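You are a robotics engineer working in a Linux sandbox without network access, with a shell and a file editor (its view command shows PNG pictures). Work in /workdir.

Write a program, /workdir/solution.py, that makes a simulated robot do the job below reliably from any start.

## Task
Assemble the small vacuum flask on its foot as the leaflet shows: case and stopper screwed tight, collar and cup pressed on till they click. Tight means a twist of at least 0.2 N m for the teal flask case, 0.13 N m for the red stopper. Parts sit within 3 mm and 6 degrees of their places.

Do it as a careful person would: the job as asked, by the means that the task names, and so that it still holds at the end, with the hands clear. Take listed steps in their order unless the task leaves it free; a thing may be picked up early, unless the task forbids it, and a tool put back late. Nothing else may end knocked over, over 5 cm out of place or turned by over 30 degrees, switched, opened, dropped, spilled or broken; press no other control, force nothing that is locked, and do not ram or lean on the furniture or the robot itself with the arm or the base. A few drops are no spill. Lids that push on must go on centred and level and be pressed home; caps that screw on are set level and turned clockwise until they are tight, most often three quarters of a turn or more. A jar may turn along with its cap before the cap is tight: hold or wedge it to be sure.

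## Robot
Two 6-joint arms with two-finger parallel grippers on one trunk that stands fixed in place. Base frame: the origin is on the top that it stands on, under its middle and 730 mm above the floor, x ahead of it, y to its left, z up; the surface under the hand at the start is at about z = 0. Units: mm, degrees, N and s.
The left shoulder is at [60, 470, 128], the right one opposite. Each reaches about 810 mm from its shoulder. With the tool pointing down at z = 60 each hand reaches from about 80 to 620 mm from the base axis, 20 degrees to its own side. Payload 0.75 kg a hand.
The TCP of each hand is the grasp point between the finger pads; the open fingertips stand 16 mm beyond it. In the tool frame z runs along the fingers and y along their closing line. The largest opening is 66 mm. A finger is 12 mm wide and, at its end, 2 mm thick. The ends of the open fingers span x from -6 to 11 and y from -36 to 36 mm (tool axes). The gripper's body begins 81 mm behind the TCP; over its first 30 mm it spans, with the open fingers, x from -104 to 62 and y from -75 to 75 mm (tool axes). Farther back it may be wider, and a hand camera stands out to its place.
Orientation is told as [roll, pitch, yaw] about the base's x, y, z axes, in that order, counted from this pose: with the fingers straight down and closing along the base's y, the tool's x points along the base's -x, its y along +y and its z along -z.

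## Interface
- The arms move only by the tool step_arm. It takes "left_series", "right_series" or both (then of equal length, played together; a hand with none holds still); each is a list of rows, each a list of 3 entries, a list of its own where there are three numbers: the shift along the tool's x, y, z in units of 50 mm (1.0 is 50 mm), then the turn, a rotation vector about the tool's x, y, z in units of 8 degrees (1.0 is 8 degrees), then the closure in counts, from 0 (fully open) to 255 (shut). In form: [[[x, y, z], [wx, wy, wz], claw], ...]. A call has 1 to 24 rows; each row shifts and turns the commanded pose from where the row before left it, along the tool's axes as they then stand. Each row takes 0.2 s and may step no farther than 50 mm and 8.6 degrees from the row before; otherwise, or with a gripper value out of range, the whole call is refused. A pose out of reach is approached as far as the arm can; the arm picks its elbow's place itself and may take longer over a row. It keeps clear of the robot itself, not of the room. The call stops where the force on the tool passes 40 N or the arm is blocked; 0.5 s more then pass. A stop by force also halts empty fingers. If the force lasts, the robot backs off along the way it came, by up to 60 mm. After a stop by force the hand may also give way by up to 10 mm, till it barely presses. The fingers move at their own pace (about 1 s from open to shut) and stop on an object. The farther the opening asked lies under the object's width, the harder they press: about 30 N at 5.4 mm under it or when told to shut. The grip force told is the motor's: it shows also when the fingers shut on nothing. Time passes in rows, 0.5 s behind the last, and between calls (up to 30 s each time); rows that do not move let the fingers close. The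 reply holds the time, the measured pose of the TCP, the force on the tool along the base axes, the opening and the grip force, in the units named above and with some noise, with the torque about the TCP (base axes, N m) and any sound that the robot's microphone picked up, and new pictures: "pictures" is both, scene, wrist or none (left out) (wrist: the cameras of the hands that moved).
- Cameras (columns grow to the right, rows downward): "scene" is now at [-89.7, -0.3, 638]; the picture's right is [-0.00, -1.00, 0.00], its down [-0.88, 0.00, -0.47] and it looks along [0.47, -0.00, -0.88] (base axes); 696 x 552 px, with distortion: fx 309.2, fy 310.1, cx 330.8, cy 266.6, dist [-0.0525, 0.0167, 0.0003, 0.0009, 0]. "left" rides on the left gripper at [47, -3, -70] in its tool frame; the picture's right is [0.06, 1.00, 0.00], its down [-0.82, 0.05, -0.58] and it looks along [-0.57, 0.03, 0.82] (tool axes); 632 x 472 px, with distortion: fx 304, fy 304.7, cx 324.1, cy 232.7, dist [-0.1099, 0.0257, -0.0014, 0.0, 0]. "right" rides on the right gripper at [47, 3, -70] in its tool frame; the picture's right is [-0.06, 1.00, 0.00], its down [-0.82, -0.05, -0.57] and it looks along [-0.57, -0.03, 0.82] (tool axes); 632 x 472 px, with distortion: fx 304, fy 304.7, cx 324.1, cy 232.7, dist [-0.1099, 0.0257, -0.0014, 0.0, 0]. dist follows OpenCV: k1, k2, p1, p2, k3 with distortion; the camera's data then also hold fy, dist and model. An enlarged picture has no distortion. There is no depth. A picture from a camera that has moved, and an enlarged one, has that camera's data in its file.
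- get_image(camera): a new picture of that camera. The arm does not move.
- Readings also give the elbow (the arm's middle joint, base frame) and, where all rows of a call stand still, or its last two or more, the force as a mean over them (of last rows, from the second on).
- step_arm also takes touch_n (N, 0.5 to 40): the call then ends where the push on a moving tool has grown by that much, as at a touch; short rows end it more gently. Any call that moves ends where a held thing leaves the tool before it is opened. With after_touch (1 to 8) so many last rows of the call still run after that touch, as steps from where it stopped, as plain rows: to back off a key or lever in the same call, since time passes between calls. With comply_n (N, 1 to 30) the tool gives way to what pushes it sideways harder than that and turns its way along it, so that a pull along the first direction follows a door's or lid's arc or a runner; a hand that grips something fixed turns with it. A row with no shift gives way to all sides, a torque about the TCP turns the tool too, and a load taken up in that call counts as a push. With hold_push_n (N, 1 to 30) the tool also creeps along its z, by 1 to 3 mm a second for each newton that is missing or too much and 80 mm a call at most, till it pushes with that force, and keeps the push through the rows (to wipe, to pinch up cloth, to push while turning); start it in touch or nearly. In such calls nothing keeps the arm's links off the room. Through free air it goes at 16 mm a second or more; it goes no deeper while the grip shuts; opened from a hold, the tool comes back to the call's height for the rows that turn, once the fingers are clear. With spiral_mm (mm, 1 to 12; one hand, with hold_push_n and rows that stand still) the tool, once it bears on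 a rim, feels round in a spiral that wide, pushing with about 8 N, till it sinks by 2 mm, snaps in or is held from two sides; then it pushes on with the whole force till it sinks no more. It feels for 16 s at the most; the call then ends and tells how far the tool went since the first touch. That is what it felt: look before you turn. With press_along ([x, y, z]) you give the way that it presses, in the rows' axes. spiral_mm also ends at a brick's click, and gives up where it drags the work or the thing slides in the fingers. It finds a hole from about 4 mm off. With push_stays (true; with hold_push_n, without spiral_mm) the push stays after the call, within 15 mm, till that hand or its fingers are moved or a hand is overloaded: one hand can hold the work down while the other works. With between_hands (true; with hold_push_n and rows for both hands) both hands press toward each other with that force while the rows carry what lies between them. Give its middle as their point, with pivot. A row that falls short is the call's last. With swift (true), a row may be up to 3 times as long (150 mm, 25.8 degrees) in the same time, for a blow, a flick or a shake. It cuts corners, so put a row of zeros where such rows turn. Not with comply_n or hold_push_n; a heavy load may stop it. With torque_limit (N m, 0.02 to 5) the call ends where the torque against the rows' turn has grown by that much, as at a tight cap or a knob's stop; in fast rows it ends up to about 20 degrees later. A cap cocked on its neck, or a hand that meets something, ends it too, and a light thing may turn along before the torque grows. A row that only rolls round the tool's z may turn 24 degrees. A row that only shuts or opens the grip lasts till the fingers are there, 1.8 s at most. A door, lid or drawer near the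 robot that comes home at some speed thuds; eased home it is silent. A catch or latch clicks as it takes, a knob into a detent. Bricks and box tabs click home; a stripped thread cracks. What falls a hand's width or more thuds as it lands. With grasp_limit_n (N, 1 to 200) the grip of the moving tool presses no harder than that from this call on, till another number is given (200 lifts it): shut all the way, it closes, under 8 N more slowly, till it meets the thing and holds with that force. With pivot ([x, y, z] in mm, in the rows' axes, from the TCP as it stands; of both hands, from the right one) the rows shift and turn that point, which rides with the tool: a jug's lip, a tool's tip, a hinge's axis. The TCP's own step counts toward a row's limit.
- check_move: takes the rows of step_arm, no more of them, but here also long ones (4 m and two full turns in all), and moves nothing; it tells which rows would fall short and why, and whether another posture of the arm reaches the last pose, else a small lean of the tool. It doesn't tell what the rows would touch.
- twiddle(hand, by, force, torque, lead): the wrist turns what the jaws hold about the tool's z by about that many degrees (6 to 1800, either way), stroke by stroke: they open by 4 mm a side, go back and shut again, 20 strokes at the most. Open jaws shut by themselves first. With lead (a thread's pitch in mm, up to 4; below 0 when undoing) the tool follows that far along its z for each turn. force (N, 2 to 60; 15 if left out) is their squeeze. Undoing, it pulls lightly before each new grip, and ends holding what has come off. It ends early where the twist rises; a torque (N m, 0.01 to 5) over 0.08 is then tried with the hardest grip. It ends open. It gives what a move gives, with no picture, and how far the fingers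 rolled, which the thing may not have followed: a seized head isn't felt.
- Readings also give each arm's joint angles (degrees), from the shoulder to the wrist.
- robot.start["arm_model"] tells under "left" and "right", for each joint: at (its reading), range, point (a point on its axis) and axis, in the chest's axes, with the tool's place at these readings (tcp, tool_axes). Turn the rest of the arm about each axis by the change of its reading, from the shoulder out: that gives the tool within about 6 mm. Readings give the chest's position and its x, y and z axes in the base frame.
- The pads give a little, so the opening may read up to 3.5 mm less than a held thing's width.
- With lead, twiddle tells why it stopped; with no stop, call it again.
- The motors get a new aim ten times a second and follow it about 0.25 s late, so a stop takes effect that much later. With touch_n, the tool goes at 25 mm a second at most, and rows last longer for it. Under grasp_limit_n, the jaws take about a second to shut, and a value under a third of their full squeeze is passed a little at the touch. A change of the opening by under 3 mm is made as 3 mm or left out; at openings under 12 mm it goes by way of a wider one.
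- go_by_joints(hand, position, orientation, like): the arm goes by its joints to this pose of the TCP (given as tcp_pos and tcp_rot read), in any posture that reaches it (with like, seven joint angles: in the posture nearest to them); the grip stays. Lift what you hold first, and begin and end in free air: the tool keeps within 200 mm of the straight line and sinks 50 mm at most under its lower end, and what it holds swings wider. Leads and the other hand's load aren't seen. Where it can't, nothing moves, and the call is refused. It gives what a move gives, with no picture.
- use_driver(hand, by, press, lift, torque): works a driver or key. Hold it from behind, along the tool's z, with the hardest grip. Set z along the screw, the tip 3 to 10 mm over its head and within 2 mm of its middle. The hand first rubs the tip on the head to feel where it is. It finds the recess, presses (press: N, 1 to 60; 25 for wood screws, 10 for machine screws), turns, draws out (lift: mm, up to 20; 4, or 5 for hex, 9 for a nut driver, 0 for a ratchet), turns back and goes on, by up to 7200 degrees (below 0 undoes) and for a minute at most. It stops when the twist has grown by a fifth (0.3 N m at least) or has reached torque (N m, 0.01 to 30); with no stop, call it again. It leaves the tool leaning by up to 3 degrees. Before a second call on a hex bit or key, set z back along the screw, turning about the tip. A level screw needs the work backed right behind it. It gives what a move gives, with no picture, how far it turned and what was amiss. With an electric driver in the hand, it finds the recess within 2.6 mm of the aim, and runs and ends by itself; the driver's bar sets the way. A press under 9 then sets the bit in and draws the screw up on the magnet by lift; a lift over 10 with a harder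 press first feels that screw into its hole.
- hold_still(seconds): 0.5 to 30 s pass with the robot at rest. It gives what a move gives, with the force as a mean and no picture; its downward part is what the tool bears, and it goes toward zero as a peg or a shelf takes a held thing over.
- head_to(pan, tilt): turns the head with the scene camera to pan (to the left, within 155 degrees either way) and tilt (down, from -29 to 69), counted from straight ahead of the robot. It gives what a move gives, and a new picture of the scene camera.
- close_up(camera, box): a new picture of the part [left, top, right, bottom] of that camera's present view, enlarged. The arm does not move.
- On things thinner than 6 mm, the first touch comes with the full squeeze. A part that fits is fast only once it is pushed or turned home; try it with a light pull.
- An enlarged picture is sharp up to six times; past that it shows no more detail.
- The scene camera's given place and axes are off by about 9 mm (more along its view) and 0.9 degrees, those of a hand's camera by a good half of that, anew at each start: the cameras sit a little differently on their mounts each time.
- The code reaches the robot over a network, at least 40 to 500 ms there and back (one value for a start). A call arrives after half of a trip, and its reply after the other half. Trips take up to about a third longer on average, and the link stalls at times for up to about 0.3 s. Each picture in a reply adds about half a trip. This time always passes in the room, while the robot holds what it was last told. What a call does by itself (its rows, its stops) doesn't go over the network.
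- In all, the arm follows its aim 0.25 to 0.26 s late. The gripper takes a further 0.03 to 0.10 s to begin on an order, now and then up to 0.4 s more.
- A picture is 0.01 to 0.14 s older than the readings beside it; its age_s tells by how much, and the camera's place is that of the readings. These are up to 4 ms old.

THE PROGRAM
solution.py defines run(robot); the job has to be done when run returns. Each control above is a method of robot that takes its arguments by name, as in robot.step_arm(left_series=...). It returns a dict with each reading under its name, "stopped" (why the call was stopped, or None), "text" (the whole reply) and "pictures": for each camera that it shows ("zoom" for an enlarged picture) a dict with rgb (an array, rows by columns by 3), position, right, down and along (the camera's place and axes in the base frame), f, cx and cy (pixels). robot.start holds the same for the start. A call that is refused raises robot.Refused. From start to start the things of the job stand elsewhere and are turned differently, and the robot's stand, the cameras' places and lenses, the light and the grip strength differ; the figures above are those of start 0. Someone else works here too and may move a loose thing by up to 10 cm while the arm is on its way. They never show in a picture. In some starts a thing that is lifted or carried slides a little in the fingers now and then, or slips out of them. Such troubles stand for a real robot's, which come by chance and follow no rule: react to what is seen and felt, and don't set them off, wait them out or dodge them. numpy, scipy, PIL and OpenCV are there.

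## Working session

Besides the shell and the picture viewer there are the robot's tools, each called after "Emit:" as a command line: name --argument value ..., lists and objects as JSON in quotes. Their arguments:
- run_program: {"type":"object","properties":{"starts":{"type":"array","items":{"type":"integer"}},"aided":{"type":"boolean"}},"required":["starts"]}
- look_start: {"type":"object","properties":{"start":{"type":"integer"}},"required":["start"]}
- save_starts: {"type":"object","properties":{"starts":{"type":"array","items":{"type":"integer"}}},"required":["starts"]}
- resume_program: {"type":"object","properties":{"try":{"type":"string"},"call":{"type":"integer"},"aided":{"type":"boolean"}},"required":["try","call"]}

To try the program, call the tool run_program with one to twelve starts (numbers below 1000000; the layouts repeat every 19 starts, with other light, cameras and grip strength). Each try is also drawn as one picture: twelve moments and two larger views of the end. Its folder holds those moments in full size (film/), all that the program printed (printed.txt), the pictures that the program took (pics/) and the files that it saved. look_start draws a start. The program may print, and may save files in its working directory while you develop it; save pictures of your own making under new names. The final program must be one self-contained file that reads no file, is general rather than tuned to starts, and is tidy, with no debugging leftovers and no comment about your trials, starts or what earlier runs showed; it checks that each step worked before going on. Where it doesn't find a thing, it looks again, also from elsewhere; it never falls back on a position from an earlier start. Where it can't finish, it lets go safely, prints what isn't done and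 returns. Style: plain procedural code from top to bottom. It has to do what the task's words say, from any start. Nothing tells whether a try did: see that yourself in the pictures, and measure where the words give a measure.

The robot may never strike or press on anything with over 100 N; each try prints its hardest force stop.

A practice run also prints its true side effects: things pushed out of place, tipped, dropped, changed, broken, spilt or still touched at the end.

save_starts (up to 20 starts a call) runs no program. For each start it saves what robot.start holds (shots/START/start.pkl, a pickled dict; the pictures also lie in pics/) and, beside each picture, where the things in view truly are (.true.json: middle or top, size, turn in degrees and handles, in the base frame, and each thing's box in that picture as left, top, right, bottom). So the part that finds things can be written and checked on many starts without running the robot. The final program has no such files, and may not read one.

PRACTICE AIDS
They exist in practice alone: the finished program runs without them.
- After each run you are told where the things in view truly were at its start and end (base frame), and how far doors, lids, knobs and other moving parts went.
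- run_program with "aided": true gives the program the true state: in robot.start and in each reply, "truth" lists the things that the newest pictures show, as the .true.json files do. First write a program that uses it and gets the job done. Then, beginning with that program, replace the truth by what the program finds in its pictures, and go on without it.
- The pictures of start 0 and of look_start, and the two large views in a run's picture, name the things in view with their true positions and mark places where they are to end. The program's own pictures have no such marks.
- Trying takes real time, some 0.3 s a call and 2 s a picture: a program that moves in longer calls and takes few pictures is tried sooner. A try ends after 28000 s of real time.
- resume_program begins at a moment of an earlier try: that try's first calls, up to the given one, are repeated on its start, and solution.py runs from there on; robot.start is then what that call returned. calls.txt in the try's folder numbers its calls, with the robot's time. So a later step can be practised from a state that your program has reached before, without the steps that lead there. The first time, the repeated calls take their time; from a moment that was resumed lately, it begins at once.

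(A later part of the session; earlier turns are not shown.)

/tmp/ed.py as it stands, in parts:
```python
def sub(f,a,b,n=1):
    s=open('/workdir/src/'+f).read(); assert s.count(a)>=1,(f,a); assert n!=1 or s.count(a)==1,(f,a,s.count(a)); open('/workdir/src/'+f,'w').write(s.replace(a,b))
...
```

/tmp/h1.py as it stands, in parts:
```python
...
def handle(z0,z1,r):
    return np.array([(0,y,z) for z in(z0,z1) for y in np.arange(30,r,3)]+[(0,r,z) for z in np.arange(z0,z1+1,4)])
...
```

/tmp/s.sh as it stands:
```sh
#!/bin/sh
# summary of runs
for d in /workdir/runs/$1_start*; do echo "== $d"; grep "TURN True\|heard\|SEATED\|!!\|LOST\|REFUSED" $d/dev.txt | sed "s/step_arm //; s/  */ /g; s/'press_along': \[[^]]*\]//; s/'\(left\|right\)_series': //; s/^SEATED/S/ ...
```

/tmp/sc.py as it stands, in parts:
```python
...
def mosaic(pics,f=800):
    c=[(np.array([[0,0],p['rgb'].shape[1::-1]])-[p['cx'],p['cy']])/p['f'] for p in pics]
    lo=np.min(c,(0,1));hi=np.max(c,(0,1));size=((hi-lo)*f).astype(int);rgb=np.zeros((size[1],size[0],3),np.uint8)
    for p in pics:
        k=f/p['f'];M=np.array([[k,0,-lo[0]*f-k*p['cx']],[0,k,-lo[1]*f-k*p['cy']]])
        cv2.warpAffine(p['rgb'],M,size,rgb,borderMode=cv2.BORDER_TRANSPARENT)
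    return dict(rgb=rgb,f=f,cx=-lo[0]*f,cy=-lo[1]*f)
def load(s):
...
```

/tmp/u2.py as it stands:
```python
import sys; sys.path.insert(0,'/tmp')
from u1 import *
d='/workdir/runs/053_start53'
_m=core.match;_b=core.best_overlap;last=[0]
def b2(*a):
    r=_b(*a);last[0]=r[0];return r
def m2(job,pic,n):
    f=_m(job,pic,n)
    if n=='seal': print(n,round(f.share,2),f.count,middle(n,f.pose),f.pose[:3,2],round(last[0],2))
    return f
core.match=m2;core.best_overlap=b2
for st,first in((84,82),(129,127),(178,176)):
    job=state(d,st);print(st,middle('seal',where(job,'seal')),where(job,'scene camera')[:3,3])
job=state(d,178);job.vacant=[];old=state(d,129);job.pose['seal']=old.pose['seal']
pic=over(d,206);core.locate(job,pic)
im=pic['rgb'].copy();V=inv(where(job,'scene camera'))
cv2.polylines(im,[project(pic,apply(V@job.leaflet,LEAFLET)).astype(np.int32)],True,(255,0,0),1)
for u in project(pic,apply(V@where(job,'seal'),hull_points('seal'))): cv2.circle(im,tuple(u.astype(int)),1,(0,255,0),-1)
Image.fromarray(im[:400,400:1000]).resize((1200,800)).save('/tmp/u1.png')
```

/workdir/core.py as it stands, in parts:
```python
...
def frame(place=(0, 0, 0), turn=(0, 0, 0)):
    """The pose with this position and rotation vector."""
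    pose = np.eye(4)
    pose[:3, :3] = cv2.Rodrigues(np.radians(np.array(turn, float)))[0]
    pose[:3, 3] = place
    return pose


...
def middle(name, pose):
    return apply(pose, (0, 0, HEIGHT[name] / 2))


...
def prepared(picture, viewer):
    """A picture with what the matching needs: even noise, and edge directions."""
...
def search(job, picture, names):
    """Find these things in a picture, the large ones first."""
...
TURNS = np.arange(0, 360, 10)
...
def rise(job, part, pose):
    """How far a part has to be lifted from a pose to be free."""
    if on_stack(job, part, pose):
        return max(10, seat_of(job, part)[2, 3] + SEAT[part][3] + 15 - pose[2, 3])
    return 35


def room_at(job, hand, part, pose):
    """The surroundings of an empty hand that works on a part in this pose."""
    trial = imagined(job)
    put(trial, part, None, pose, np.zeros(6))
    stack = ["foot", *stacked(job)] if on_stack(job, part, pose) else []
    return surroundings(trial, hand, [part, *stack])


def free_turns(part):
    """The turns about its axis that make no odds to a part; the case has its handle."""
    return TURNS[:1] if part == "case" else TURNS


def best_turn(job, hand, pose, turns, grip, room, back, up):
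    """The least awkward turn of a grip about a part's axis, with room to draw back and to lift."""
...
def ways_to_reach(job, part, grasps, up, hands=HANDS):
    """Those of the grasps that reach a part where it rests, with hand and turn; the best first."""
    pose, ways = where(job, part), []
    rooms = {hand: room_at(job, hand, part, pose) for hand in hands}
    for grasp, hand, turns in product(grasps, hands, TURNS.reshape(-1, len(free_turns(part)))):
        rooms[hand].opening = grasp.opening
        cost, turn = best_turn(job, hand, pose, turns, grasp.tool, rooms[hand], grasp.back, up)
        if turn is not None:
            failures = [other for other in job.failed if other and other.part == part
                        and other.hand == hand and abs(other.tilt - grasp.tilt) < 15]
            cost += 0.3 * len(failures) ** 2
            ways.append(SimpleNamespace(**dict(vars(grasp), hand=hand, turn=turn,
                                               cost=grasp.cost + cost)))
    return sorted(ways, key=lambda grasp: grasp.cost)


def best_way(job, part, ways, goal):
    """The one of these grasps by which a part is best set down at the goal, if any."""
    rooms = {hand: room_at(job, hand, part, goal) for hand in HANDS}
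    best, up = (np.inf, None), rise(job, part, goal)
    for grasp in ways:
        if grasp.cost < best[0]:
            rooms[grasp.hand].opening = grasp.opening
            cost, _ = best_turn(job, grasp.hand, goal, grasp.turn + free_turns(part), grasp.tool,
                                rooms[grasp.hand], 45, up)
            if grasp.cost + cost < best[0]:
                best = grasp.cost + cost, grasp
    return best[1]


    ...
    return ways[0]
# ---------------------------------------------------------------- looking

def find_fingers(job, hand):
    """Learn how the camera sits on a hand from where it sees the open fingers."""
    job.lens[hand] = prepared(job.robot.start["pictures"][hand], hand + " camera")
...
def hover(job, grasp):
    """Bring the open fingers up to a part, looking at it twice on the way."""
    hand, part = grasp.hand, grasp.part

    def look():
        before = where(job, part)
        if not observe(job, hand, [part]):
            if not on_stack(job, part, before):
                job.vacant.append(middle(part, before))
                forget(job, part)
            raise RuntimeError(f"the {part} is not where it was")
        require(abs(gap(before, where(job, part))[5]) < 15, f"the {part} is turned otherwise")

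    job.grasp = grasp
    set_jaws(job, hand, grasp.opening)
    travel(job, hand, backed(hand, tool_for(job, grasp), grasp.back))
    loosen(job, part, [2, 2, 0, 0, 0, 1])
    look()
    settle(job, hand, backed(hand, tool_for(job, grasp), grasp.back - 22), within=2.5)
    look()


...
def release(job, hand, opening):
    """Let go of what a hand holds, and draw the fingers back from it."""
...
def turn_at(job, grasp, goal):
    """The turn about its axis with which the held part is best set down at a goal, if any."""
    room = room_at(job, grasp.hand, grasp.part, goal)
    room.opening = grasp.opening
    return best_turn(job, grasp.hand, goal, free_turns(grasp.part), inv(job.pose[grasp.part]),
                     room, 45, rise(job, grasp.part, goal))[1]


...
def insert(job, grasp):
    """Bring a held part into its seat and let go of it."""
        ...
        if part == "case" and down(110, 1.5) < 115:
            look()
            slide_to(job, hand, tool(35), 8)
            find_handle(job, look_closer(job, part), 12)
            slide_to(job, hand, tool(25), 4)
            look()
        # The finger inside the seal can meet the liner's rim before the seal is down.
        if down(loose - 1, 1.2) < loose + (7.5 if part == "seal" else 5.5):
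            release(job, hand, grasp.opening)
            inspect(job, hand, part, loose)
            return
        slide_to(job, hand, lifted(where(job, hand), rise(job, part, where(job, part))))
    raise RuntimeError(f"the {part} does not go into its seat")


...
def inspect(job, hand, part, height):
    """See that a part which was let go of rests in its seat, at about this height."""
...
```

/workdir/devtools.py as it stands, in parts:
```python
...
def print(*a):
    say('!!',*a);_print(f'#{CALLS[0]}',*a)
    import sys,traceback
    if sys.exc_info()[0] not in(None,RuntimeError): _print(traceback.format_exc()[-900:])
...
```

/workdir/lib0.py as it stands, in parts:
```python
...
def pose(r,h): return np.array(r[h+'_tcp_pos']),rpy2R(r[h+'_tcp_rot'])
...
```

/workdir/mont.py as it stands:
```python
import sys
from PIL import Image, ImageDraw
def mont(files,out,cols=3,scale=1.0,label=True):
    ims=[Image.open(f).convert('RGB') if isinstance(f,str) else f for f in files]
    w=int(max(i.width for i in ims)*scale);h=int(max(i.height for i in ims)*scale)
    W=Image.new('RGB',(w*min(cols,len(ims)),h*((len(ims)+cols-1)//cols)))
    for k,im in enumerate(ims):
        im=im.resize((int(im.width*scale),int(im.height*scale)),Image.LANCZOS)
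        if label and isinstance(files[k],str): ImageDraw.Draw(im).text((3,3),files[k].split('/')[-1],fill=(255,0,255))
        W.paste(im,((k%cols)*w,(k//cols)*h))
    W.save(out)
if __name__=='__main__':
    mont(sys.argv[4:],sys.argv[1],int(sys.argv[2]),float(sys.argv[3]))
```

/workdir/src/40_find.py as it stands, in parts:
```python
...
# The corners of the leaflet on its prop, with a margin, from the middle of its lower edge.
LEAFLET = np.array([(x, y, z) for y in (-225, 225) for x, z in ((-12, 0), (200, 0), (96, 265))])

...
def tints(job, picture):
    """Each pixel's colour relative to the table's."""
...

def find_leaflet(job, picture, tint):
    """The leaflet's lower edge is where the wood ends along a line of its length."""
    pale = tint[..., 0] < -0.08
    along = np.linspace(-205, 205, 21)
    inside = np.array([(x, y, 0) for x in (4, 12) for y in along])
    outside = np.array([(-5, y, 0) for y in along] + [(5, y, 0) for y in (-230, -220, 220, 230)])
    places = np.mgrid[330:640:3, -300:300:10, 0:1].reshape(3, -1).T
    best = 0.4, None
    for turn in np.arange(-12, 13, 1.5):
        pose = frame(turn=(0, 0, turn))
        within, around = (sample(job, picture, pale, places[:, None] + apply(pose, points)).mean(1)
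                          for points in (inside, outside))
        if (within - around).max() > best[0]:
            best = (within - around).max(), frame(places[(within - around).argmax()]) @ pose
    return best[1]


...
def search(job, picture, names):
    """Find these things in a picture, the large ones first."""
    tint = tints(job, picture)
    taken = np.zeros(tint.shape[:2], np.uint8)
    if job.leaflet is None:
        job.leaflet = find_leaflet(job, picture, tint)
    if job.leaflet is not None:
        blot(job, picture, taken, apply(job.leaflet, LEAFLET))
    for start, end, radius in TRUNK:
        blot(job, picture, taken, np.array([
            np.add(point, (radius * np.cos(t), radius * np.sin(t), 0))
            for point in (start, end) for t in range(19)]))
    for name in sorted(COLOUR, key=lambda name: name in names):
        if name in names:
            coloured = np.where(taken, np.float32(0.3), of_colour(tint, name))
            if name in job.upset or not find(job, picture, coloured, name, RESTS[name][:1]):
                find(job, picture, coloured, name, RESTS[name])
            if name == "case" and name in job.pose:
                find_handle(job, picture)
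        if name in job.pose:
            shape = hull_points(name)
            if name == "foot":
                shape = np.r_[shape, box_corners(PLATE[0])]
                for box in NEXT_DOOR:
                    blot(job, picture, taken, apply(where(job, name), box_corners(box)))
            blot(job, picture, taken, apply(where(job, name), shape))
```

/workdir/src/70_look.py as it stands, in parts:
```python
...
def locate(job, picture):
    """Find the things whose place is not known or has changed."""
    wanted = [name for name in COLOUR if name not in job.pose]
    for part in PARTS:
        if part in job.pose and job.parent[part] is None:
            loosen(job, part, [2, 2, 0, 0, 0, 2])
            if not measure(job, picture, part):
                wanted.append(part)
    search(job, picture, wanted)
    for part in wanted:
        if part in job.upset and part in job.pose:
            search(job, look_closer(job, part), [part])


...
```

```bash
cd /workdir && cat > /tmp/u3.py <<'E'
import sys; sys.path.insert(0,'/tmp')
from sc import *
import time,core
_m=core.match;_b=core.best_overlap;last=[0]
def b2(*a):
    r=_b(*a);last[0]=r[0];return r
def m2(job,pic,n):
    f=_m(job,pic,n);print('  ',n,round(last[0],2),round(f.share,2),middle(n,f.pose),f.pose[:3,2]);return f
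core.match=m2;core.best_overlap=b2
for s in (32,33,37):
    job,pics,T=load(s);pic=prepared(mosaic(pics[1:],750),'scene camera')
    print(s,middle('case',T['case']),T['case'][:3,2])
    search(job,pic,['case'])
job,pics,T=load(23);Image.fromarray(mosaic(pics[1:],500)['rgb']).save('/tmp/u1.png')
E
python3 /tmp/u3.py
```

```text
32 [400.46 -21.26  29.5 ] [-0.33 -0.95  0.  ]
   case 0.76 0.67 [420.26  21.51  29.8 ] [0.27 0.96 0.02]
   case 0.81 0.76 [411.28  -6.23  30.56] [-0.28 -0.96 -0.  ]
   case 0.52 0.34 [373.11 -26.81  44.81] [-0.98  0.22 -0.02]
   case 0.82 0.76 [411.27  -6.23  30.56] [-0.28 -0.96 -0.  ]
   case 0.76 0.67 [420.26  21.51  29.79] [0.27 0.96 0.02]
   case 0.76 0.75 [410.11  -9.25  29.1 ] [-0.28 -0.96 -0.  ]
33 [387.86   4.93  29.5 ] [-0.41  0.91  0.  ]
   case 0.78 0.56 [399.74 -25.25  13.45] [ 0.4  -0.91  0.02]
   case 0.81 0.77 [395.35  -0.71   4.52] [-0.41  0.91  0.01]
   case 0.78 0.53 [398.1  -24.91  15.4 ] [ 0.41 -0.91  0.01]
   case 0.81 0.77 [395.35  -0.71   4.52] [-0.41  0.91  0.01]
   case 0.81 0.76 [395.34  -0.72   4.53] [-0.41  0.91  0.01]
   case 0.81 0.76 [406.14   0.54  28.03] [-0.41  0.91 -0.  ]
37 [ 396.78 -156.07   29.5 ] [0.99 0.12 0.  ]
   case 0.83 0.4 [ 380.98 -157.11   36.82] [-0.99 -0.11  0.01]
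   case 0.86 0.72 [ 404.85 -151.23   46.39] [0.99 0.11 0.01]
   case 0.86 0.72 [ 404.84 -151.23   46.42] [0.99 0.11 0.01]
   case 0.83 0.4 [ 381.12 -157.21   36.49] [-0.99 -0.11  0.02]
   case 0.83 0.4 [ 381.49 -157.36   35.99] [-0.99 -0.11  0.02]
   case 0.83 0.72 [ 397.2  -148.79   30.4 ] [ 0.99  0.11 -0.  ]
```

View /tmp/u1.png

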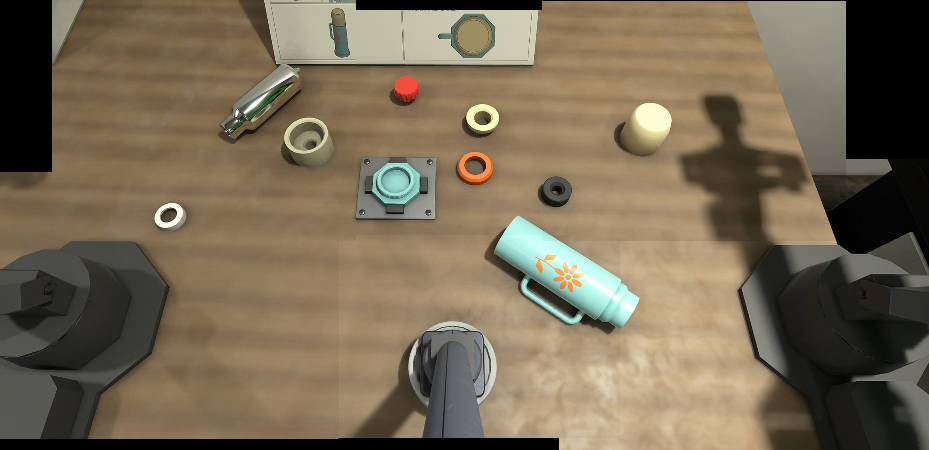

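```bash
cd /workdir && python3 - <<'E'
exec(open('/tmp/ed.py').read())
sub('40_find.py','''for y in (-225, 225) for x, z in ((-12, 0), (200, 0), (96, 265))])''','''for y in (-218, 218) for x, z in ((-4, 0), (200, 0), (96, 265))])''')
sub('40_find.py','''def find_leaflet(job, picture, tint):
    """The leaflet's lower edge is where the wood ends along a line of its length."""
    pale = tint[..., 0] < -0.08
''','''def find_leaflet(job, picture):
    """The leaflet's lower edge is where the wood ends along a line of its length."""
    pale = tints(job, picture)[..., 0] < -0.08
''')
sub('40_find.py','''    best = 0.4, None
    for turn in np.arange(-12, 13, 1.5):''','''    best = 0.4, job.leaflet
    for turn in np.arange(-12, 13, 1.5):''')
sub('40_find.py','''frame(places[(within - around).argmax()]) @ pose
    return best[1]
''','''frame(places[(within - around).argmax()]) @ pose
    job.leaflet = best[1]
''')
sub('40_find.py','''    if job.leaflet is None:
        job.leaflet = find_leaflet(job, picture, tint)
''','')
sub('70_look.py','''                wanted.append(part)
    search(job, picture, wanted)
''','''                wanted.append(part)
    if wanted:
        find_leaflet(job, picture)
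        search(job, picture, wanted)
''')
E
./build.sh devtools.py; python3 /tmp/u2.py | sort -k2 -n | tail -4; sed -i 's/    search(job,pic,list(COLOUR));/    find_leaflet(job,pic);search(job,pic,list(COLOUR));/' /tmp/t6.py; python3 /tmp/t6.py | cut -c1-200
```

```text
seal 0.15 244 [ -32.61 -175.03   19.22] [0.99 0.11 0.  ] 0.44
seal 0.17 308 [ -33.54 -530.71    5.83] [-0. -0.  1.] 0.42
seal 0.17 308 [ -33.54 -530.71    5.83] [-0. -0.  1.] 0.42
seal 0.46 245 [ -59.47 -376.33   17.48] [1.   0.01 0.  ] 0.53
19 [] {} [3. 4.] 5.1 minov ((0.78, 0.93), 'case') {'case': ((0.78, 0.93), (0.73, 0.69)), 'liner': ((0.91, 0.74), (0.82, 0.45))}
20 [] {} [-3. -5.] 4.9 minov ((0.81, 0.75), 'liner') {'case': ((0.88, 0.93), (0.85, 0.69)), 'liner': ((0.81, 0.75), (0.74, 0.47))}
21 [] {} [-6. -6.] 5.3 minov ((0.79, 0.91), 'cup') {'case': ((0.89, 0.78), (0.85, 0.37)), 'liner': ((0.89, 0.54), (0.8, 0.25))}
22 [] {} [-12.   4.] 5.3 minov ((0.84, 0.89), 'cup') {'case': ((0.91, 0.72), (0.87, 0.5)), 'liner': ((0.88, 0.76), (0.8, 0.46))}
23 [] {} [1. 1.] 7.9 minov ((0.76, 0.9), 'case') {'case': ((0.76, 0.9), (0.71, 0.67)), 'liner': ((0.9, 0.75), (0.82, 0.53))}
24 [] {} [ 1. -5.] 5.7 minov ((0.73, 0.76), 'collar') {'case': ((0.9, 0.72), (0.84, 0.46)), 'liner': ((0.93, 0.84), (0.82, 0.67))}
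25 [] {} [-1.  7.] 5.5 minov ((0.83, 0.7), 'collar') {'case': ((0.88, 0.8), (0.84, 0.61)), 'liner': ((0.89, 0.65), (0.81, 0.56))}
26 [] {} [-3. -4.] 5.0 minov ((0.86, 0.64), 'liner') {'case': ((0.88, 0.74), (0.82, 0.41)), 'liner': ((0.86, 0.64), (0.79, 0.43))}
27 [] {} [-11.  -7.] 4.2 minov ((0.8, 0.82), 'seal') {'case': ((0.94, 0.92), (0.9, 0.5)), 'liner': ((0.87, 0.81), (0.83, 0.52))}
28 [] {} [-1.  8.] 4.3 minov ((0.76, 0.74), 'collar') {'case': ((0.81, 0.74), (0.81, 0.74)), 'liner': ((0.88, 0.79), (0.8, 0.54))}
29 [] {} [-14.   6.] 4.5 minov ((0.7, 0.74), 'seal') {'case': ((0.74, 0.92), (0.69, 0.42)), 'liner': ((0.87, 0.81), (0.8, 0.52))}
30 [] {} [-3.  9.] 4.4 minov ((0.76, 0.77), 'case') {'case': ((0.76, 0.77), (0.81, 0.77)), 'liner': ((0.89, 0.69), (0.8, 0.55))}
31 [] {'stopper': (array([ 8.,  0., -0.]), 0)} [-9.  2.] 4.8 minov ((0.67, 0.85), 'cup') {'case': ((0.79, 0.91), (0.75, 0.5)), 'liner': ((0.87, 0.65), (0.81, 0.23))}
32 [] {} [-3.  7.] 4.4 minov ((0.76, 0.75), 'case') {'case': ((0.76, 0.75), (0.82, 0.76)), 'liner': ((0.92, 0.66), (0.81, 0.63))}
33 [] {} [ 8. -4.] 4.9 minov ((0.68, 0.84), 'cup') {'case': ((0.8, 0.76), (0.81, 0.77)), 'liner': ((0.88, 0.77), (0.78, 0.63))}
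34 [] {} [ 9. -3.] 4.6 minov ((0.81, 0.82), 'case') {'case': ((0.81, 0.82), (0.77, 0.46)), 'liner': ((0.86, 0.62), (0.77, 0.46))}
35 [] {} [-6.  7.] 4.7 minov ((0.86, 0.77), 'collar') {'case': ((0.9, 0.88), (0.85, 0.43)), 'liner': ((0.95, 0.64), (0.84, 0.42))}
36 [] {} [-0.  5.] 4.2 minov ((0.8, 0.94), 'case') {'case': ((0.8, 0.94), (0.75, 0.7)), 'liner': ((0.92, 0.78), (0.83, 0.46))}
37 [] {} [ 1. 11.] 4.8 minov ((0.79, 0.85), 'cup') {'case': ((0.86, 0.72), (0.86, 0.72)), 'liner': ((0.92, 0.67), (0.84, 0.49))}
```

View /tmp/u1.png

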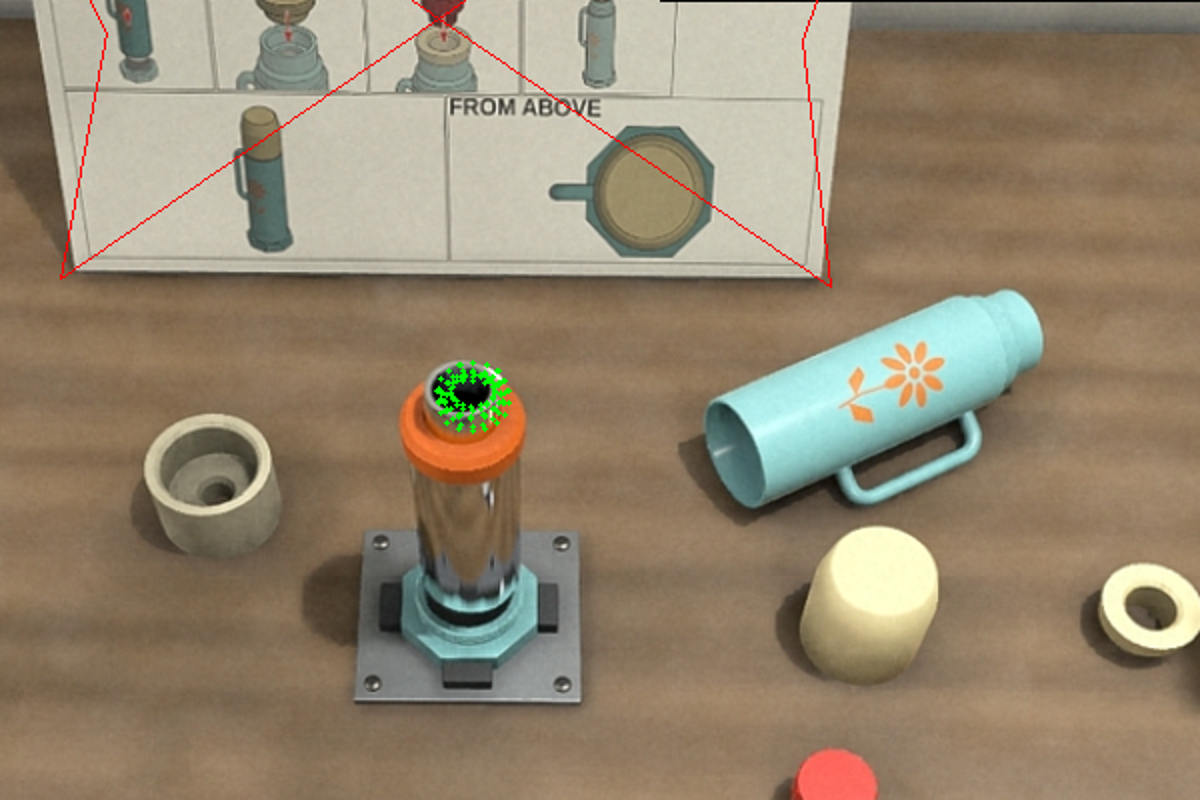

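Emit:
run_program --starts '[53]'

```text
start 53: the program ran to its end; ended at 1171 s after 637 calls; force stops 0; side effects: none; picture: runs/054_start53/film.png
truly, at the start (base frame, mm): black liner cushion middle [342.0, 315.0, 10.0], turned 42.0 degrees; silvered glass liner middle [159.0, -27.0, 24.0], turned -139.0 degrees; orange shoulder ring middle [475.0, 181.0, 7.0], turned 105.0 degrees; white mouth seal middle [435.0, 32.0, 6.0], turned 125.0 degrees; teal flask case middle [413.0, -186.0, 24.0], turned 28.0 degrees; cream pouring collar middle [297.0, -305.0, 11.0], turned -61.0 degrees; red stopper middle [195.0, -139.0, 15.0], turned -94.0 degrees; cream cup middle [292.0, -164.0, 29.0], turned 118.0 degrees; flask foot middle [300.0, 30.0, 16.0], turned -90.0 degrees; flask leaflet middle [620.0, 46.0, 133.0], turned -90.0 degrees
truly, at the end (base frame, mm): teal flask case middle [300.0, 42.0, 105.0], turned -91.0 degrees; cream cup middle [300.0, 30.0, 194.0], turned 130.0 degrees; burnt flower die middle [270.0, 640.0, 16.0], turned -90.0 degrees; silver foil guide middle [310.0, 820.0, 40.0], turned -90.0 degrees; new flower die middle [310.0, 820.0, 32.0], turned -90.0 degrees; black die frame middle [310.0, 820.0, 29.0], turned -90.0 degrees
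#186 Trouble: the seal is not where it was.
#637 The flask is assembled.
```

```bash
cd /workdir/runs/054_start53 && grep -n "seal\|SPIN\|way_to_seat part=case" dev.txt | cut -c1-190 | head -40
```

```text
9:   SPIN 0.0 handle heading 0.0
247:> mount seal
248:> way_to_seat seal
249:< way_to_seat part=seal tilt=10 width=9 shut=0 opening=27 back=42.5 cost=1.0 hand=left turn=310 cpu 2.6
253:    051@186 left  seal share 0.02 n 298 surprise 0.4 step [-0.26 -1.38  0.03 -0.01  0.   -0.  ] sd [3.56 3.58 0.68] 
254:!! Trouble: the seal is not where it was.
258:> mount seal
259:> way_to_seat seal
260:< way_to_seat part=seal tilt=10 width=9 shut=0 opening=27 back=42.5 cost=1.4 hand=left turn=310 cpu 2.3
264:    052@194 left  seal share 0.69 n 292 surprise 1.2 step [-0.28 -0.69  1.02 -0.65 -0.27  0.02] sd [3.69 3.69 0.72] 
266:    053@196 left  seal share 0.71 n 250 surprise 1.0 step [-0.12  0.43  0.7   0.08  0.01  0.01] sd [0.26 0.36 0.54] 
271:    054@201 left  seal share 0.85 n 136 surprise 1.4 step [-0.77  1.32  0.89 -0.09  0.67 -0.76] sd [0.58 0.64 0.52] 
273:    055@203 left  seal share 0.91 n 153 surprise 0.7 step [-0.44  0.8   1.    0.09  0.18 -0.05] sd [0.21 0.33 0.4 ] 
277:    056@205 left  seal share 0.78 n 153 surprise 0.4 step [-0.45  0.82  1.11  0.01  0.04 -0.02] sd [0.18 0.31 0.39] 
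283:> lower left seal 13 1.2
291:    060@214 left  seal share 0.80 n 154 surprise 0.6 step [-0.44  0.84  1.17  0.02  0.02 -0.01] sd [0.17 0.3  0.39] 
295:> lower left seal 9.5 0.8
303:> lower left seal -1 1.2
310:> inspect left seal 0
312:    065@226 left  seal share 0.67 n 289 surprise 1.7 step [-0.08  0.56  2.01 -0.29 -0.2   0.  ] sd [0.72 0.73 1.07] 
313:SEATED seal 0 True [0.1 0.2 1.3] 0.3 None
322:< way_to_seat part=case tilt=-80 width=59 shut=0 opening=66 back=90 cost=1.4 hand=right turn=320 cpu 1.4
327:   SPIN -2.0 handle heading 0.0
330:   SPIN 1.0 handle heading 0.0
345:    073@246 right seal share 0.70 n 211 surprise 0.8 step [ 0.04 -0.29  0.95  0.13  0.08 -0.  ] sd [0.27 0.27 0.68] 
377:   SPIN 2.5 handle heading 89.6
501:    106@360 right seal share 0.51 n 112 surprise 2.8 step [-0.55 -1.22 -1.66 -0.47  0.15 -0.01] sd [0.78 0.67 0.72] 
```

View /workdir/runs/054_start53/m051_seal.jpg

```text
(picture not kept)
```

Emit:
run_program --starts '[84,80,73]'

```text
start 84: the program ran to its end; ended at 1231 s after 705 calls; force stops 0; side effects: none; picture: runs/055_start84/film.png
truly, at the start (base frame, mm): black liner cushion middle [237.0, -204.0, 10.0], turned 153.0 degrees; silvered glass liner middle [474.0, -205.0, 24.0], turned -136.0 degrees; orange shoulder ring middle [309.0, 160.0, 7.0], turned 65.0 degrees; white mouth seal middle [195.0, -89.0, 6.0], turned 118.0 degrees; teal flask case middle [472.0, 68.0, 24.0], turned 167.0 degrees; cream pouring collar middle [291.0, -309.0, 11.0], turned 167.0 degrees; red stopper middle [337.0, -171.0, 15.0], turned -171.0 degrees; cream cup middle [457.0, -96.0, 29.0], turned -90.0 degrees; flask foot middle [300.0, -70.0, 16.0], turned -90.0 degrees; flask leaflet middle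 [627.0, -62.0, 133.0], turned -91.0 degrees
truly, at the end (base frame, mm): teal flask case middle [300.0, -58.0, 105.0], turned -89.0 degrees; cream pouring collar middle [300.0, -70.0, 193.0], turned 122.0 degrees; red stopper middle [300.0, -70.0, 203.0], turned 141.0 degrees; cream cup middle [300.0, -70.0, 194.0], turned -103.0 degrees; burnt flower die middle [270.0, 540.0, 16.0], turned -90.0 degrees; silver foil guide middle [310.0, 720.0, 40.0], turned -90.0 degrees; new flower die middle [310.0, 720.0, 32.0], turned -90.0 degrees; black die frame middle [310.0, 720.0, 29.0], turned -90.0 degrees
#497 Trouble: the stopper is not where it was.
#705 The flask is assembled.

start 80: the program ran to its end; ended at 1014 s after 577 calls; force stops 0; side effects: none; picture: runs/055_start80/film.png
truly, at the start (base frame, mm): black liner cushion middle [241.0, -145.0, 10.0], turned 88.0 degrees; silvered glass liner middle [391.0, 288.0, 24.0], turned -127.0 degrees; orange shoulder ring middle [281.0, -32.0, 7.0], turned -81.0 degrees; white mouth seal middle [201.0, 391.0, 6.0], turned -88.0 degrees; teal flask case middle [107.0, -135.0, 24.0], turned -36.0 degrees; cream pouring collar middle [360.0, -44.0, 11.0], turned 59.0 degrees; red stopper middle [414.0, 73.0, 15.0], turned -51.0 degrees; cream cup middle [335.0, -280.0, 29.0], turned 68.0 degrees; flask foot middle [250.0, 80.0, 16.0], turned -90.0 degrees; flask leaflet middle [574.0, 80.0, 133.0], turned -90.0 degrees
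truly, at the end (base frame, mm): teal flask case middle [250.0, 92.0, 105.0], turned -90.0 degrees; cream cup middle [250.0, 80.0, 194.0], turned 45.0 degrees; burnt flower die middle [220.0, 690.0, 16.0], turned -90.0 degrees
#577 The flask is assembled.

start 73: the program ran to its end; ended at 1310 s after 643 calls; force stops 0; side effects: none; picture: runs/055_start73/film.png
truly, at the start (base frame, mm): black liner cushion middle [179.0, -15.0, 10.0], turned 92.0 degrees; silvered glass liner middle [63.0, 121.0, 24.0], turned -115.0 degrees; orange shoulder ring middle [221.0, 293.0, 7.0], turned 73.0 degrees; white mouth seal middle [361.0, 315.0, 6.0], turned -137.0 degrees; teal flask case middle [369.0, -68.0, 24.0], turned 138.0 degrees; cream pouring collar middle [317.0, -234.0, 11.0], turned 53.0 degrees; red stopper middle [208.0, -104.0, 15.0], turned 133.0 degrees; cream cup middle [396.0, 121.0, 29.0], turned -7.0 degrees; flask foot middle [250.0, 80.0, 16.0], turned -90.0 degrees; flask leaflet middle [565.0, 97.0, 133.0], turned -90.0 degrees
truly, at the end (base frame, mm): teal flask case middle [251.0, 92.0, 105.0], turned -93.0 degrees; cream cup middle [250.0, 80.0, 194.0], turned -3.0 degrees; burnt flower die middle [220.0, 690.0, 16.0], turned -90.0 degrees
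#643 The flask is assembled.
```

```bash
cd /workdir; /tmp/s.sh 055 130 | grep -v "^S \(cushion\|liner\|ring\|seal\)"; for d in runs/055_*; do echo $d; grep "SPIN\|way_to_seat part=case\|way_to_table\|> drag" $d/dev.txt | cut -c1-200; done; cp -r src /tmp/src_055
```

```text
== /workdir/runs/055_start73
S case 8 True [-0. -0.2 7.5] 0.3 None
 TURN True j6 -26.4 T [-0.06, -0.07, -0.04] helper [0.1, -0.1, -0.5] 279.3 []
 TURN True j6 -27.8 T [-0.16, 0.02, 0.07] helper [-0.6, 0.1, -0.4] 279.3 []
S case 0 True [ 0.1 -0.2 0.8] 0.2 None
S collar 1.3 True [0. 0.4 2.2] 0.2 None
 #429 886.7s l {10, 'hold_push_n': 23, } at [245.3 80. 221.5] F [0.5, -2.4, 26.5] open 36.0 grip 0.1 heard: snap
S collar 0 True [-0.3 -0. 0.6] 0.7 None
S stopper 10 True [-0.1 0.4 9.8] 1.6 None
 TURN True j6 -16.3 T [0.04, 0.05, -0.1] helper [-0.7, 0.0, -0.4] 281.4 []
 TURN True j6 147.6 T [-0.1, 0.07, -0.19] helper [0.2, 0.5, 6.2] 187.8 []
 TURN True j6 145.6 T [-0.05, 0.08, -0.11] helper [0.4, -0.3, 5.7] 187.7 []
S stopper 0 True [-0. 0.6 1.1] 0.6 None
S cup 1.5 True [ 0.1 -0.1 1.9] 0.3 None
 #633 1295.8s l {10, 'hold_push_n': 16, } at [245.6 78.9 241.3] F [0.8, -4.3, 16.9] open 20.6 grip 0.0 heard: snap
S cup 0 True [ 0.3 -0.2 1.2] 0.2 None
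!! The flask is assembled.
== /workdir/runs/055_start80
S case 8 True [-0. -0.4 7.9] 0.1 None
 TURN True j6 -20.3 T [-0.19, -0.11, -0.07] helper [0.7, -0.2, -0.1] 281.7 []
 TURN True j6 -21.4 T [-0.19, -0.12, -0.02] helper [-0.6, 0.9, 0.7] 281.7 []
S case 0 True [ 0.1 -0.2 0.6] 0.5 None
S collar 1.3 True [-0.1 0.2 2. ] 0.5 None
 #373 668.6s l {10, 'hold_push_n': 23, } at [248.2 83. 222.2] F [2.6, -1.9, 26.8] open 37.6 grip 0.1 heard: snap
S collar 0 True [ 0.5 -0.8 0.4] 1.6 None
S stopper 10 True [-0. -0.4 10. ] 1.3 None
 TURN True j6 -26.9 T [-0.1, -0.08, -0.08] helper [0.4, -0.3, -0.4] 281.9 []
 TURN True j6 -35.1 T [-0.05, -0.05, -0.05] helper [0.3, 0.9, 0.1] 281.9 []
 TURN True j6 150.7 T [-0.1, -0.01, -0.26] helper [0.3, -0.1, 5.8] 190.2 []
 TURN True j6 149.4 T [-0.08, 0.04, -0.18] helper [-0.5, -0.3, 6.0] 190.2 []
S stopper 0 True [-0.3 0.3 1.1] 0.3 None
S cup 1.5 True [0.1 0.4 1.9] 0.1 None
 #567 1003.2s l {10, 'hold_push_n': 16, } at [246.8 83.4 242. ] F [1.8, -2.7, 18.8] open 19.9 grip 0.1 heard: snap
S cup 0 True [ 0.1 -2. 1.7] 2.9 None
!! The flask is assembled.
== /workdir/runs/055_start84
S case 8 True [-0.2 0.1 7.8] 0.2 None
 TURN True j6 20.0 T [0.17, 0.0, -0.06] helper [-0.1, -0.4, 0.6] 283.9 []
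 TURN True j6 21.1 T [0.15, -0.04, -0.02] helper [1.0, 0.1, -0.1] 283.9 []
S case 0 True [ 0.3 -0.1 0.4] 0.2 None
S collar 1.3 True [ 0.3 -0. 1.9] 0.3 None
 #484 840.4s r {10, 'hold_push_n': 23, } at [293.5 -74.6 220.8] F [0.0, -0.9, 23.6] open 35.2 grip 0.1 heard: snap
S collar 0 True [0.1 0.1 0.6] 0.8 None
!! Trouble: the stopper is not where it was.
S stopper 10 True [-0.1 -0.1 9.8] 0.2 None
 TURN True j6 120.3 T [0.11, -0.05, -0.01] helper [0.6, -0.5, 0.1] 283.9 []
 TURN True j6 -158.3 T [0.1, -0.08, -0.3] helper [-0.8, -3.1, 4.5] 188.7 []
 TURN True j6 -157.1 T [0.07, -0.11, -0.19] helper [-0.1, -1.8, 3.3] 188.7 []
S stopper 0 True [ 0.3 -0.3 0.6] 0.3 None
S cup 1.5 True [0.7 0.1 1.6] 0.4 None
 #695 1220.1s r {10, 'hold_push_n': 16, } at [293.7 -75.1 240.9] F [0.9, 4.9, 17.9] open 20.2 grip 0.0 heard: snap
S cup 0 True [0.6 0.5 1. ] 0.2 None
!! The flask is assembled.
runs/055_start73
   SPIN 0 handle heading 0.0
> way_to_table liner
< way_to_table ['part=liner tilt=140 width=47.0 shut=0 opening=63 back=68.5 cost=1.3 hand=right turn=0', '[ 333. -373.   24.] axis [-0.71  0.71  0.  ]'] cpu 7.2
< way_to_seat part=case tilt=-100 width=59 shut=0 opening=66 back=90 cost=2.8 hand=right turn=320 cpu 0.9
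   SPIN -0.5 handle heading 0.0
   SPIN -1.0 handle heading 0.0
   SPIN 3.0 handle heading 90.4
runs/055_start80
   SPIN 0.0 handle heading 0.0
< way_to_seat part=case tilt=-90 width=59 shut=0 opening=66 back=90 cost=3.0 hand=right turn=310 cpu 0.6
   SPIN 0 handle heading 0.0
   SPIN 0 handle heading 0.0
   SPIN 0.0 handle heading 86.9
runs/055_start84
   SPIN 0 handle heading 0.0
> way_to_table case
< way_to_seat part=case tilt=-100 width=45 shut=0 opening=55 back=90 cost=8.0 hand=right turn=280 cpu 1.0
< way_to_table ['part=case tilt=-85 width=59.0 shut=0 opening=66 back=69.5 cost=1.2 hand=left turn=330', '[368. 240.  29.] axis [-1.  0.  0.]'] cpu 14.4
   SPIN -1.0 handle heading 0.0
   SPIN 0.0 handle heading 0.0
   SPIN -1.5 handle heading 0.0
   SPIN -1.5 handle heading 0.0
< way_to_seat part=case tilt=-100 width=45 shut=0 opening=55 back=90 cost=8.0 hand=right turn=280 cpu 1.3
< way_to_seat part=case tilt=-100 width=45 shut=0 opening=55 back=90 cost=6.8 hand=right turn=300 cpu 0.9
< way_to_seat part=case tilt=-90 width=59 shut=0 opening=66 back=90 cost=5.6 hand=right turn=300 cpu 1.0
< way_to_seat part=case tilt=-90 width=59 shut=0 opening=66 back=90 cost=5.3 hand=right turn=300 cpu 1.3
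> drag
   SPIN 0 handle heading 0.0
   SPIN 0 handle heading 0.0
   SPIN -1.0 handle heading 0.0
   SPIN -1.0 handle heading 0.0
< way_to_seat part=case tilt=-80 width=59 shut=0 opening=66 back=90 cost=5.4 hand=right turn=300 cpu 1.2
   SPIN 0 handle heading 0.0
   SPIN 0 handle heading 0.0
   SPIN 0.5 handle heading 88.1
```

View /workdir/runs/055_start84/film.png

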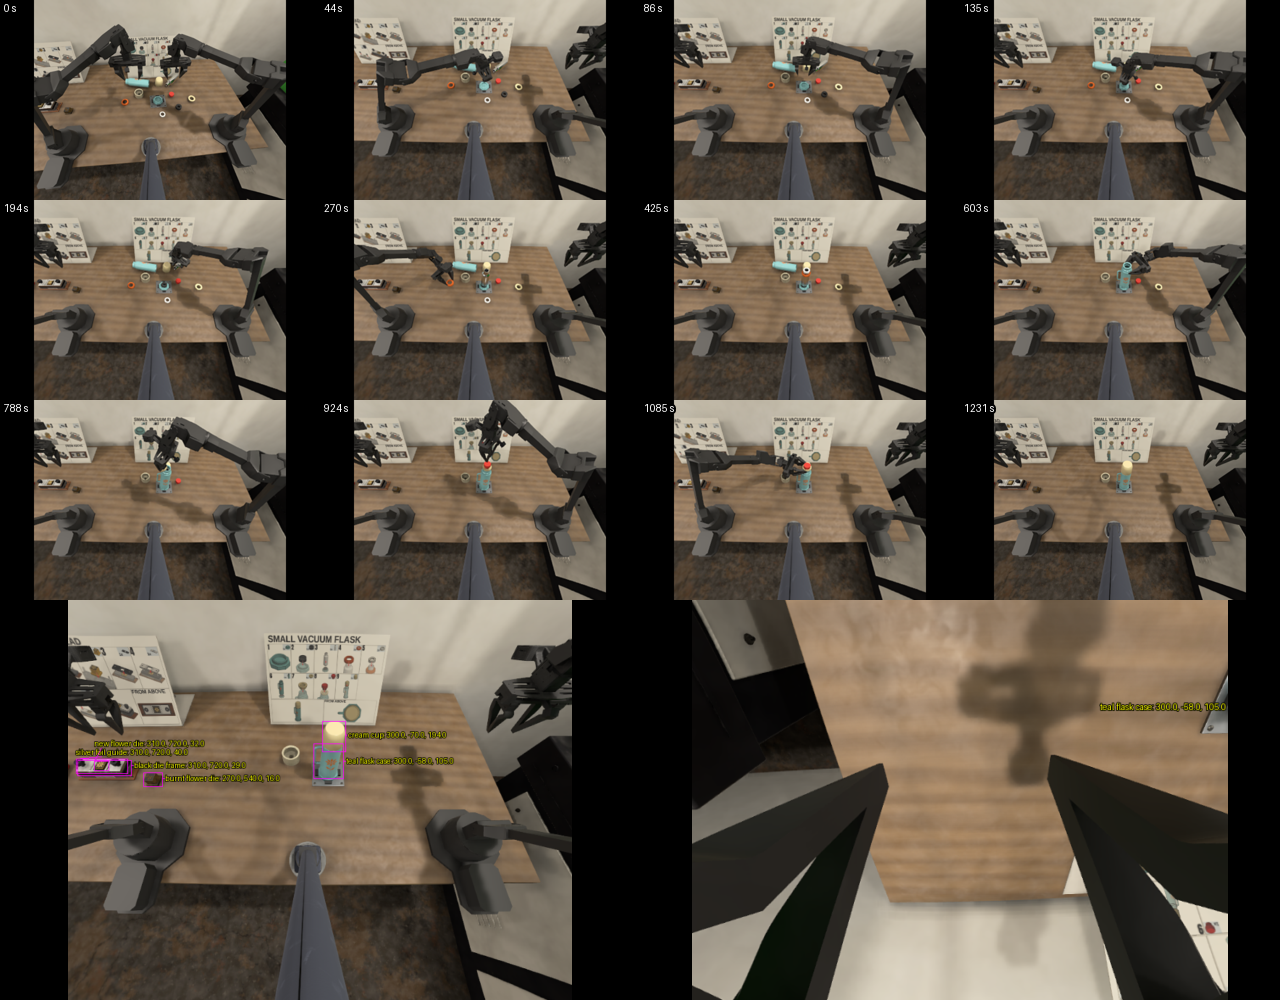

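```bash
cd /workdir && python3 - <<'E'
exec(open('/tmp/ed.py').read())
sub('60_plan.py','''def free_turns(part):
    """The turns about its axis that make no odds to a part; the case has its handle."""
    return TURNS[:1] if part == "case" else TURNS
''','''def free_turns(job, part):
    """The turns about its axis that a part may take. The handle counts till much has failed."""
    return TURNS[:1] if part == "case" and len(job.failed) < 7 else TURNS
''')
sub('60_plan.py','''    for grasp, hand, turns in product(grasps, hands, TURNS.reshape(-1, len(free_turns(part)))):
''','''    alike = TURNS.reshape(-1, len(free_turns(job, part)))
    for grasp, hand, turns in product(grasps, hands, alike):
''')
sub('60_plan.py','''            cost, _ = best_turn(job, grasp.hand, goal, grasp.turn + free_turns(part), grasp.tool,
                                rooms[grasp.hand], 45, up)
''','''            cost, _ = best_turn(job, grasp.hand, goal, grasp.turn + free_turns(job, part),
                                grasp.tool, rooms[grasp.hand], 45, up)
''')
sub('80_steps.py','''    room = room_at(job, grasp.hand, grasp.part, goal)
    room.opening = grasp.opening
    return best_turn(job, grasp.hand, goal, free_turns(grasp.part), inv(job.pose[grasp.part]),
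                     room, 45, rise(job, grasp.part, goal))[1]
''','''    hand, part = grasp.hand, grasp.part
    room = room_at(job, hand, part, goal)
    room.opening = grasp.opening
    return best_turn(job, hand, goal, free_turns(job, part), inv(job.pose[part]), room, 45,
                     rise(job, part, goal))[1]
''')
sub('80_steps.py','''            release(job, hand, grasp.opening)
            inspect(job, hand, part, loose)
            return
''','''            if part == "case" and turn:
                print("The handle will not point the way that the leaflet shows.")
            release(job, hand, grasp.opening)
            inspect(job, hand, part, loose)
            return
''')
sub('70_look.py','''# ---------------------------------------------------------------- looking
''','''

# ---------------------------------------------------------------- looking
''')
E
awk 'length>100' src/*.py; grep -n "free_turns" src/*.py; ./build.sh devtools.py; grep -n -B4 "^# -----" core.py | grep -v "^--" | awk -F'[-:]' '{print}' | cut -c1-80 | head -80
```

```text
src/60_plan.py:213:def free_turns(job, part):
src/60_plan.py:238:    alike = TURNS.reshape(-1, len(free_turns(job, part)))
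src/60_plan.py:258:            cost, _ = best_turn(job, grasp.hand, goal, grasp.turn + free_turns(job, part),
src/80_steps.py:72:    return best_turn(job, hand, goal, free_turns(job, part), inv(job.pose[part]), room, 45,
72-# The next workplace on the table, which is not ours to touch, as boxes from 
73-NEXT_DOOR = np.array([[(-100, 570, 0), (220, 1000, 60)], [(220, 560, 0), (500
74-
75-
76:# ---------------------------------------------------------------- poses
117-def tilt_of(pose):
118-    return angle(pose[:3, 2], (0, 0, 1))
119-
120-
121:# ---------------------------------------------------------------- the arms
219-    """A tool pointing down, then tilted toward the heading; above 0 its cam
220-    return frame(turn=(0, 0, heading)) @ frame(turn=(0, -tilt, 0)) @ DOWN
221-
222-
223:# ---------------------------------------------------------------- the estim
416-    for name in job.pose:
417-        job.pose[name] = nudged(job.pose[name], change[job.slot[name]])
418-
419-
420:# ---------------------------------------------------------------- outlines
532-            seen &= ~behind_round(PROFILE[other], there, origin)
533-    return points[seen], tangents[seen]
534-
535-
536:# ---------------------------------------------------------------- matching 
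730-        vars(job).update(vars(best[1]))
731-    return found
732-
733-
734:# ---------------------------------------------------------------- finding t
968-                    blot(job, picture, taken, apply(where(job, name), box_co
969-            blot(job, picture, taken, apply(where(job, name), shape))
970-
971-
972:# ---------------------------------------------------------------- moving
1156-    job.claw[hand] = int(np.clip(255 * (1 - opening / 66), 0, 255))
1157-    send_rows(job, hand, [np.zeros(6)] * 2, **options)
1158-
1159-
1160:# ---------------------------------------------------------------- keeping 
1297-    if norm(gap(where(job, hand), tool)) > 15:
1298-        travel(job, hand, tool)
1299-
1300-
1301:# ---------------------------------------------------------------- choosing
1513-    require(ways, f"the {hand} hand does not reach the {part} from beside")
1514-    return ways[0]
1515-
1516-
1517:# ---------------------------------------------------------------- looking
1710-    if best[1] is not None:
1711-        travel(job, hand, best[1])
1712-
1713-
1714:# ---------------------------------------------------------------- taking a
1910-        require(seen_closely(job, part), f"the {part} is not in its seat")
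1911-    require(is_seated(job, part, height), f"the {part} sits askew")
1912-
1913-
1914:# ---------------------------------------------------------------- making f
2006-    inspect(job, hand, part, 0)
2007-    park(job, hand)
2008-
2009-
2010:# ---------------------------------------------------------------- the job
```

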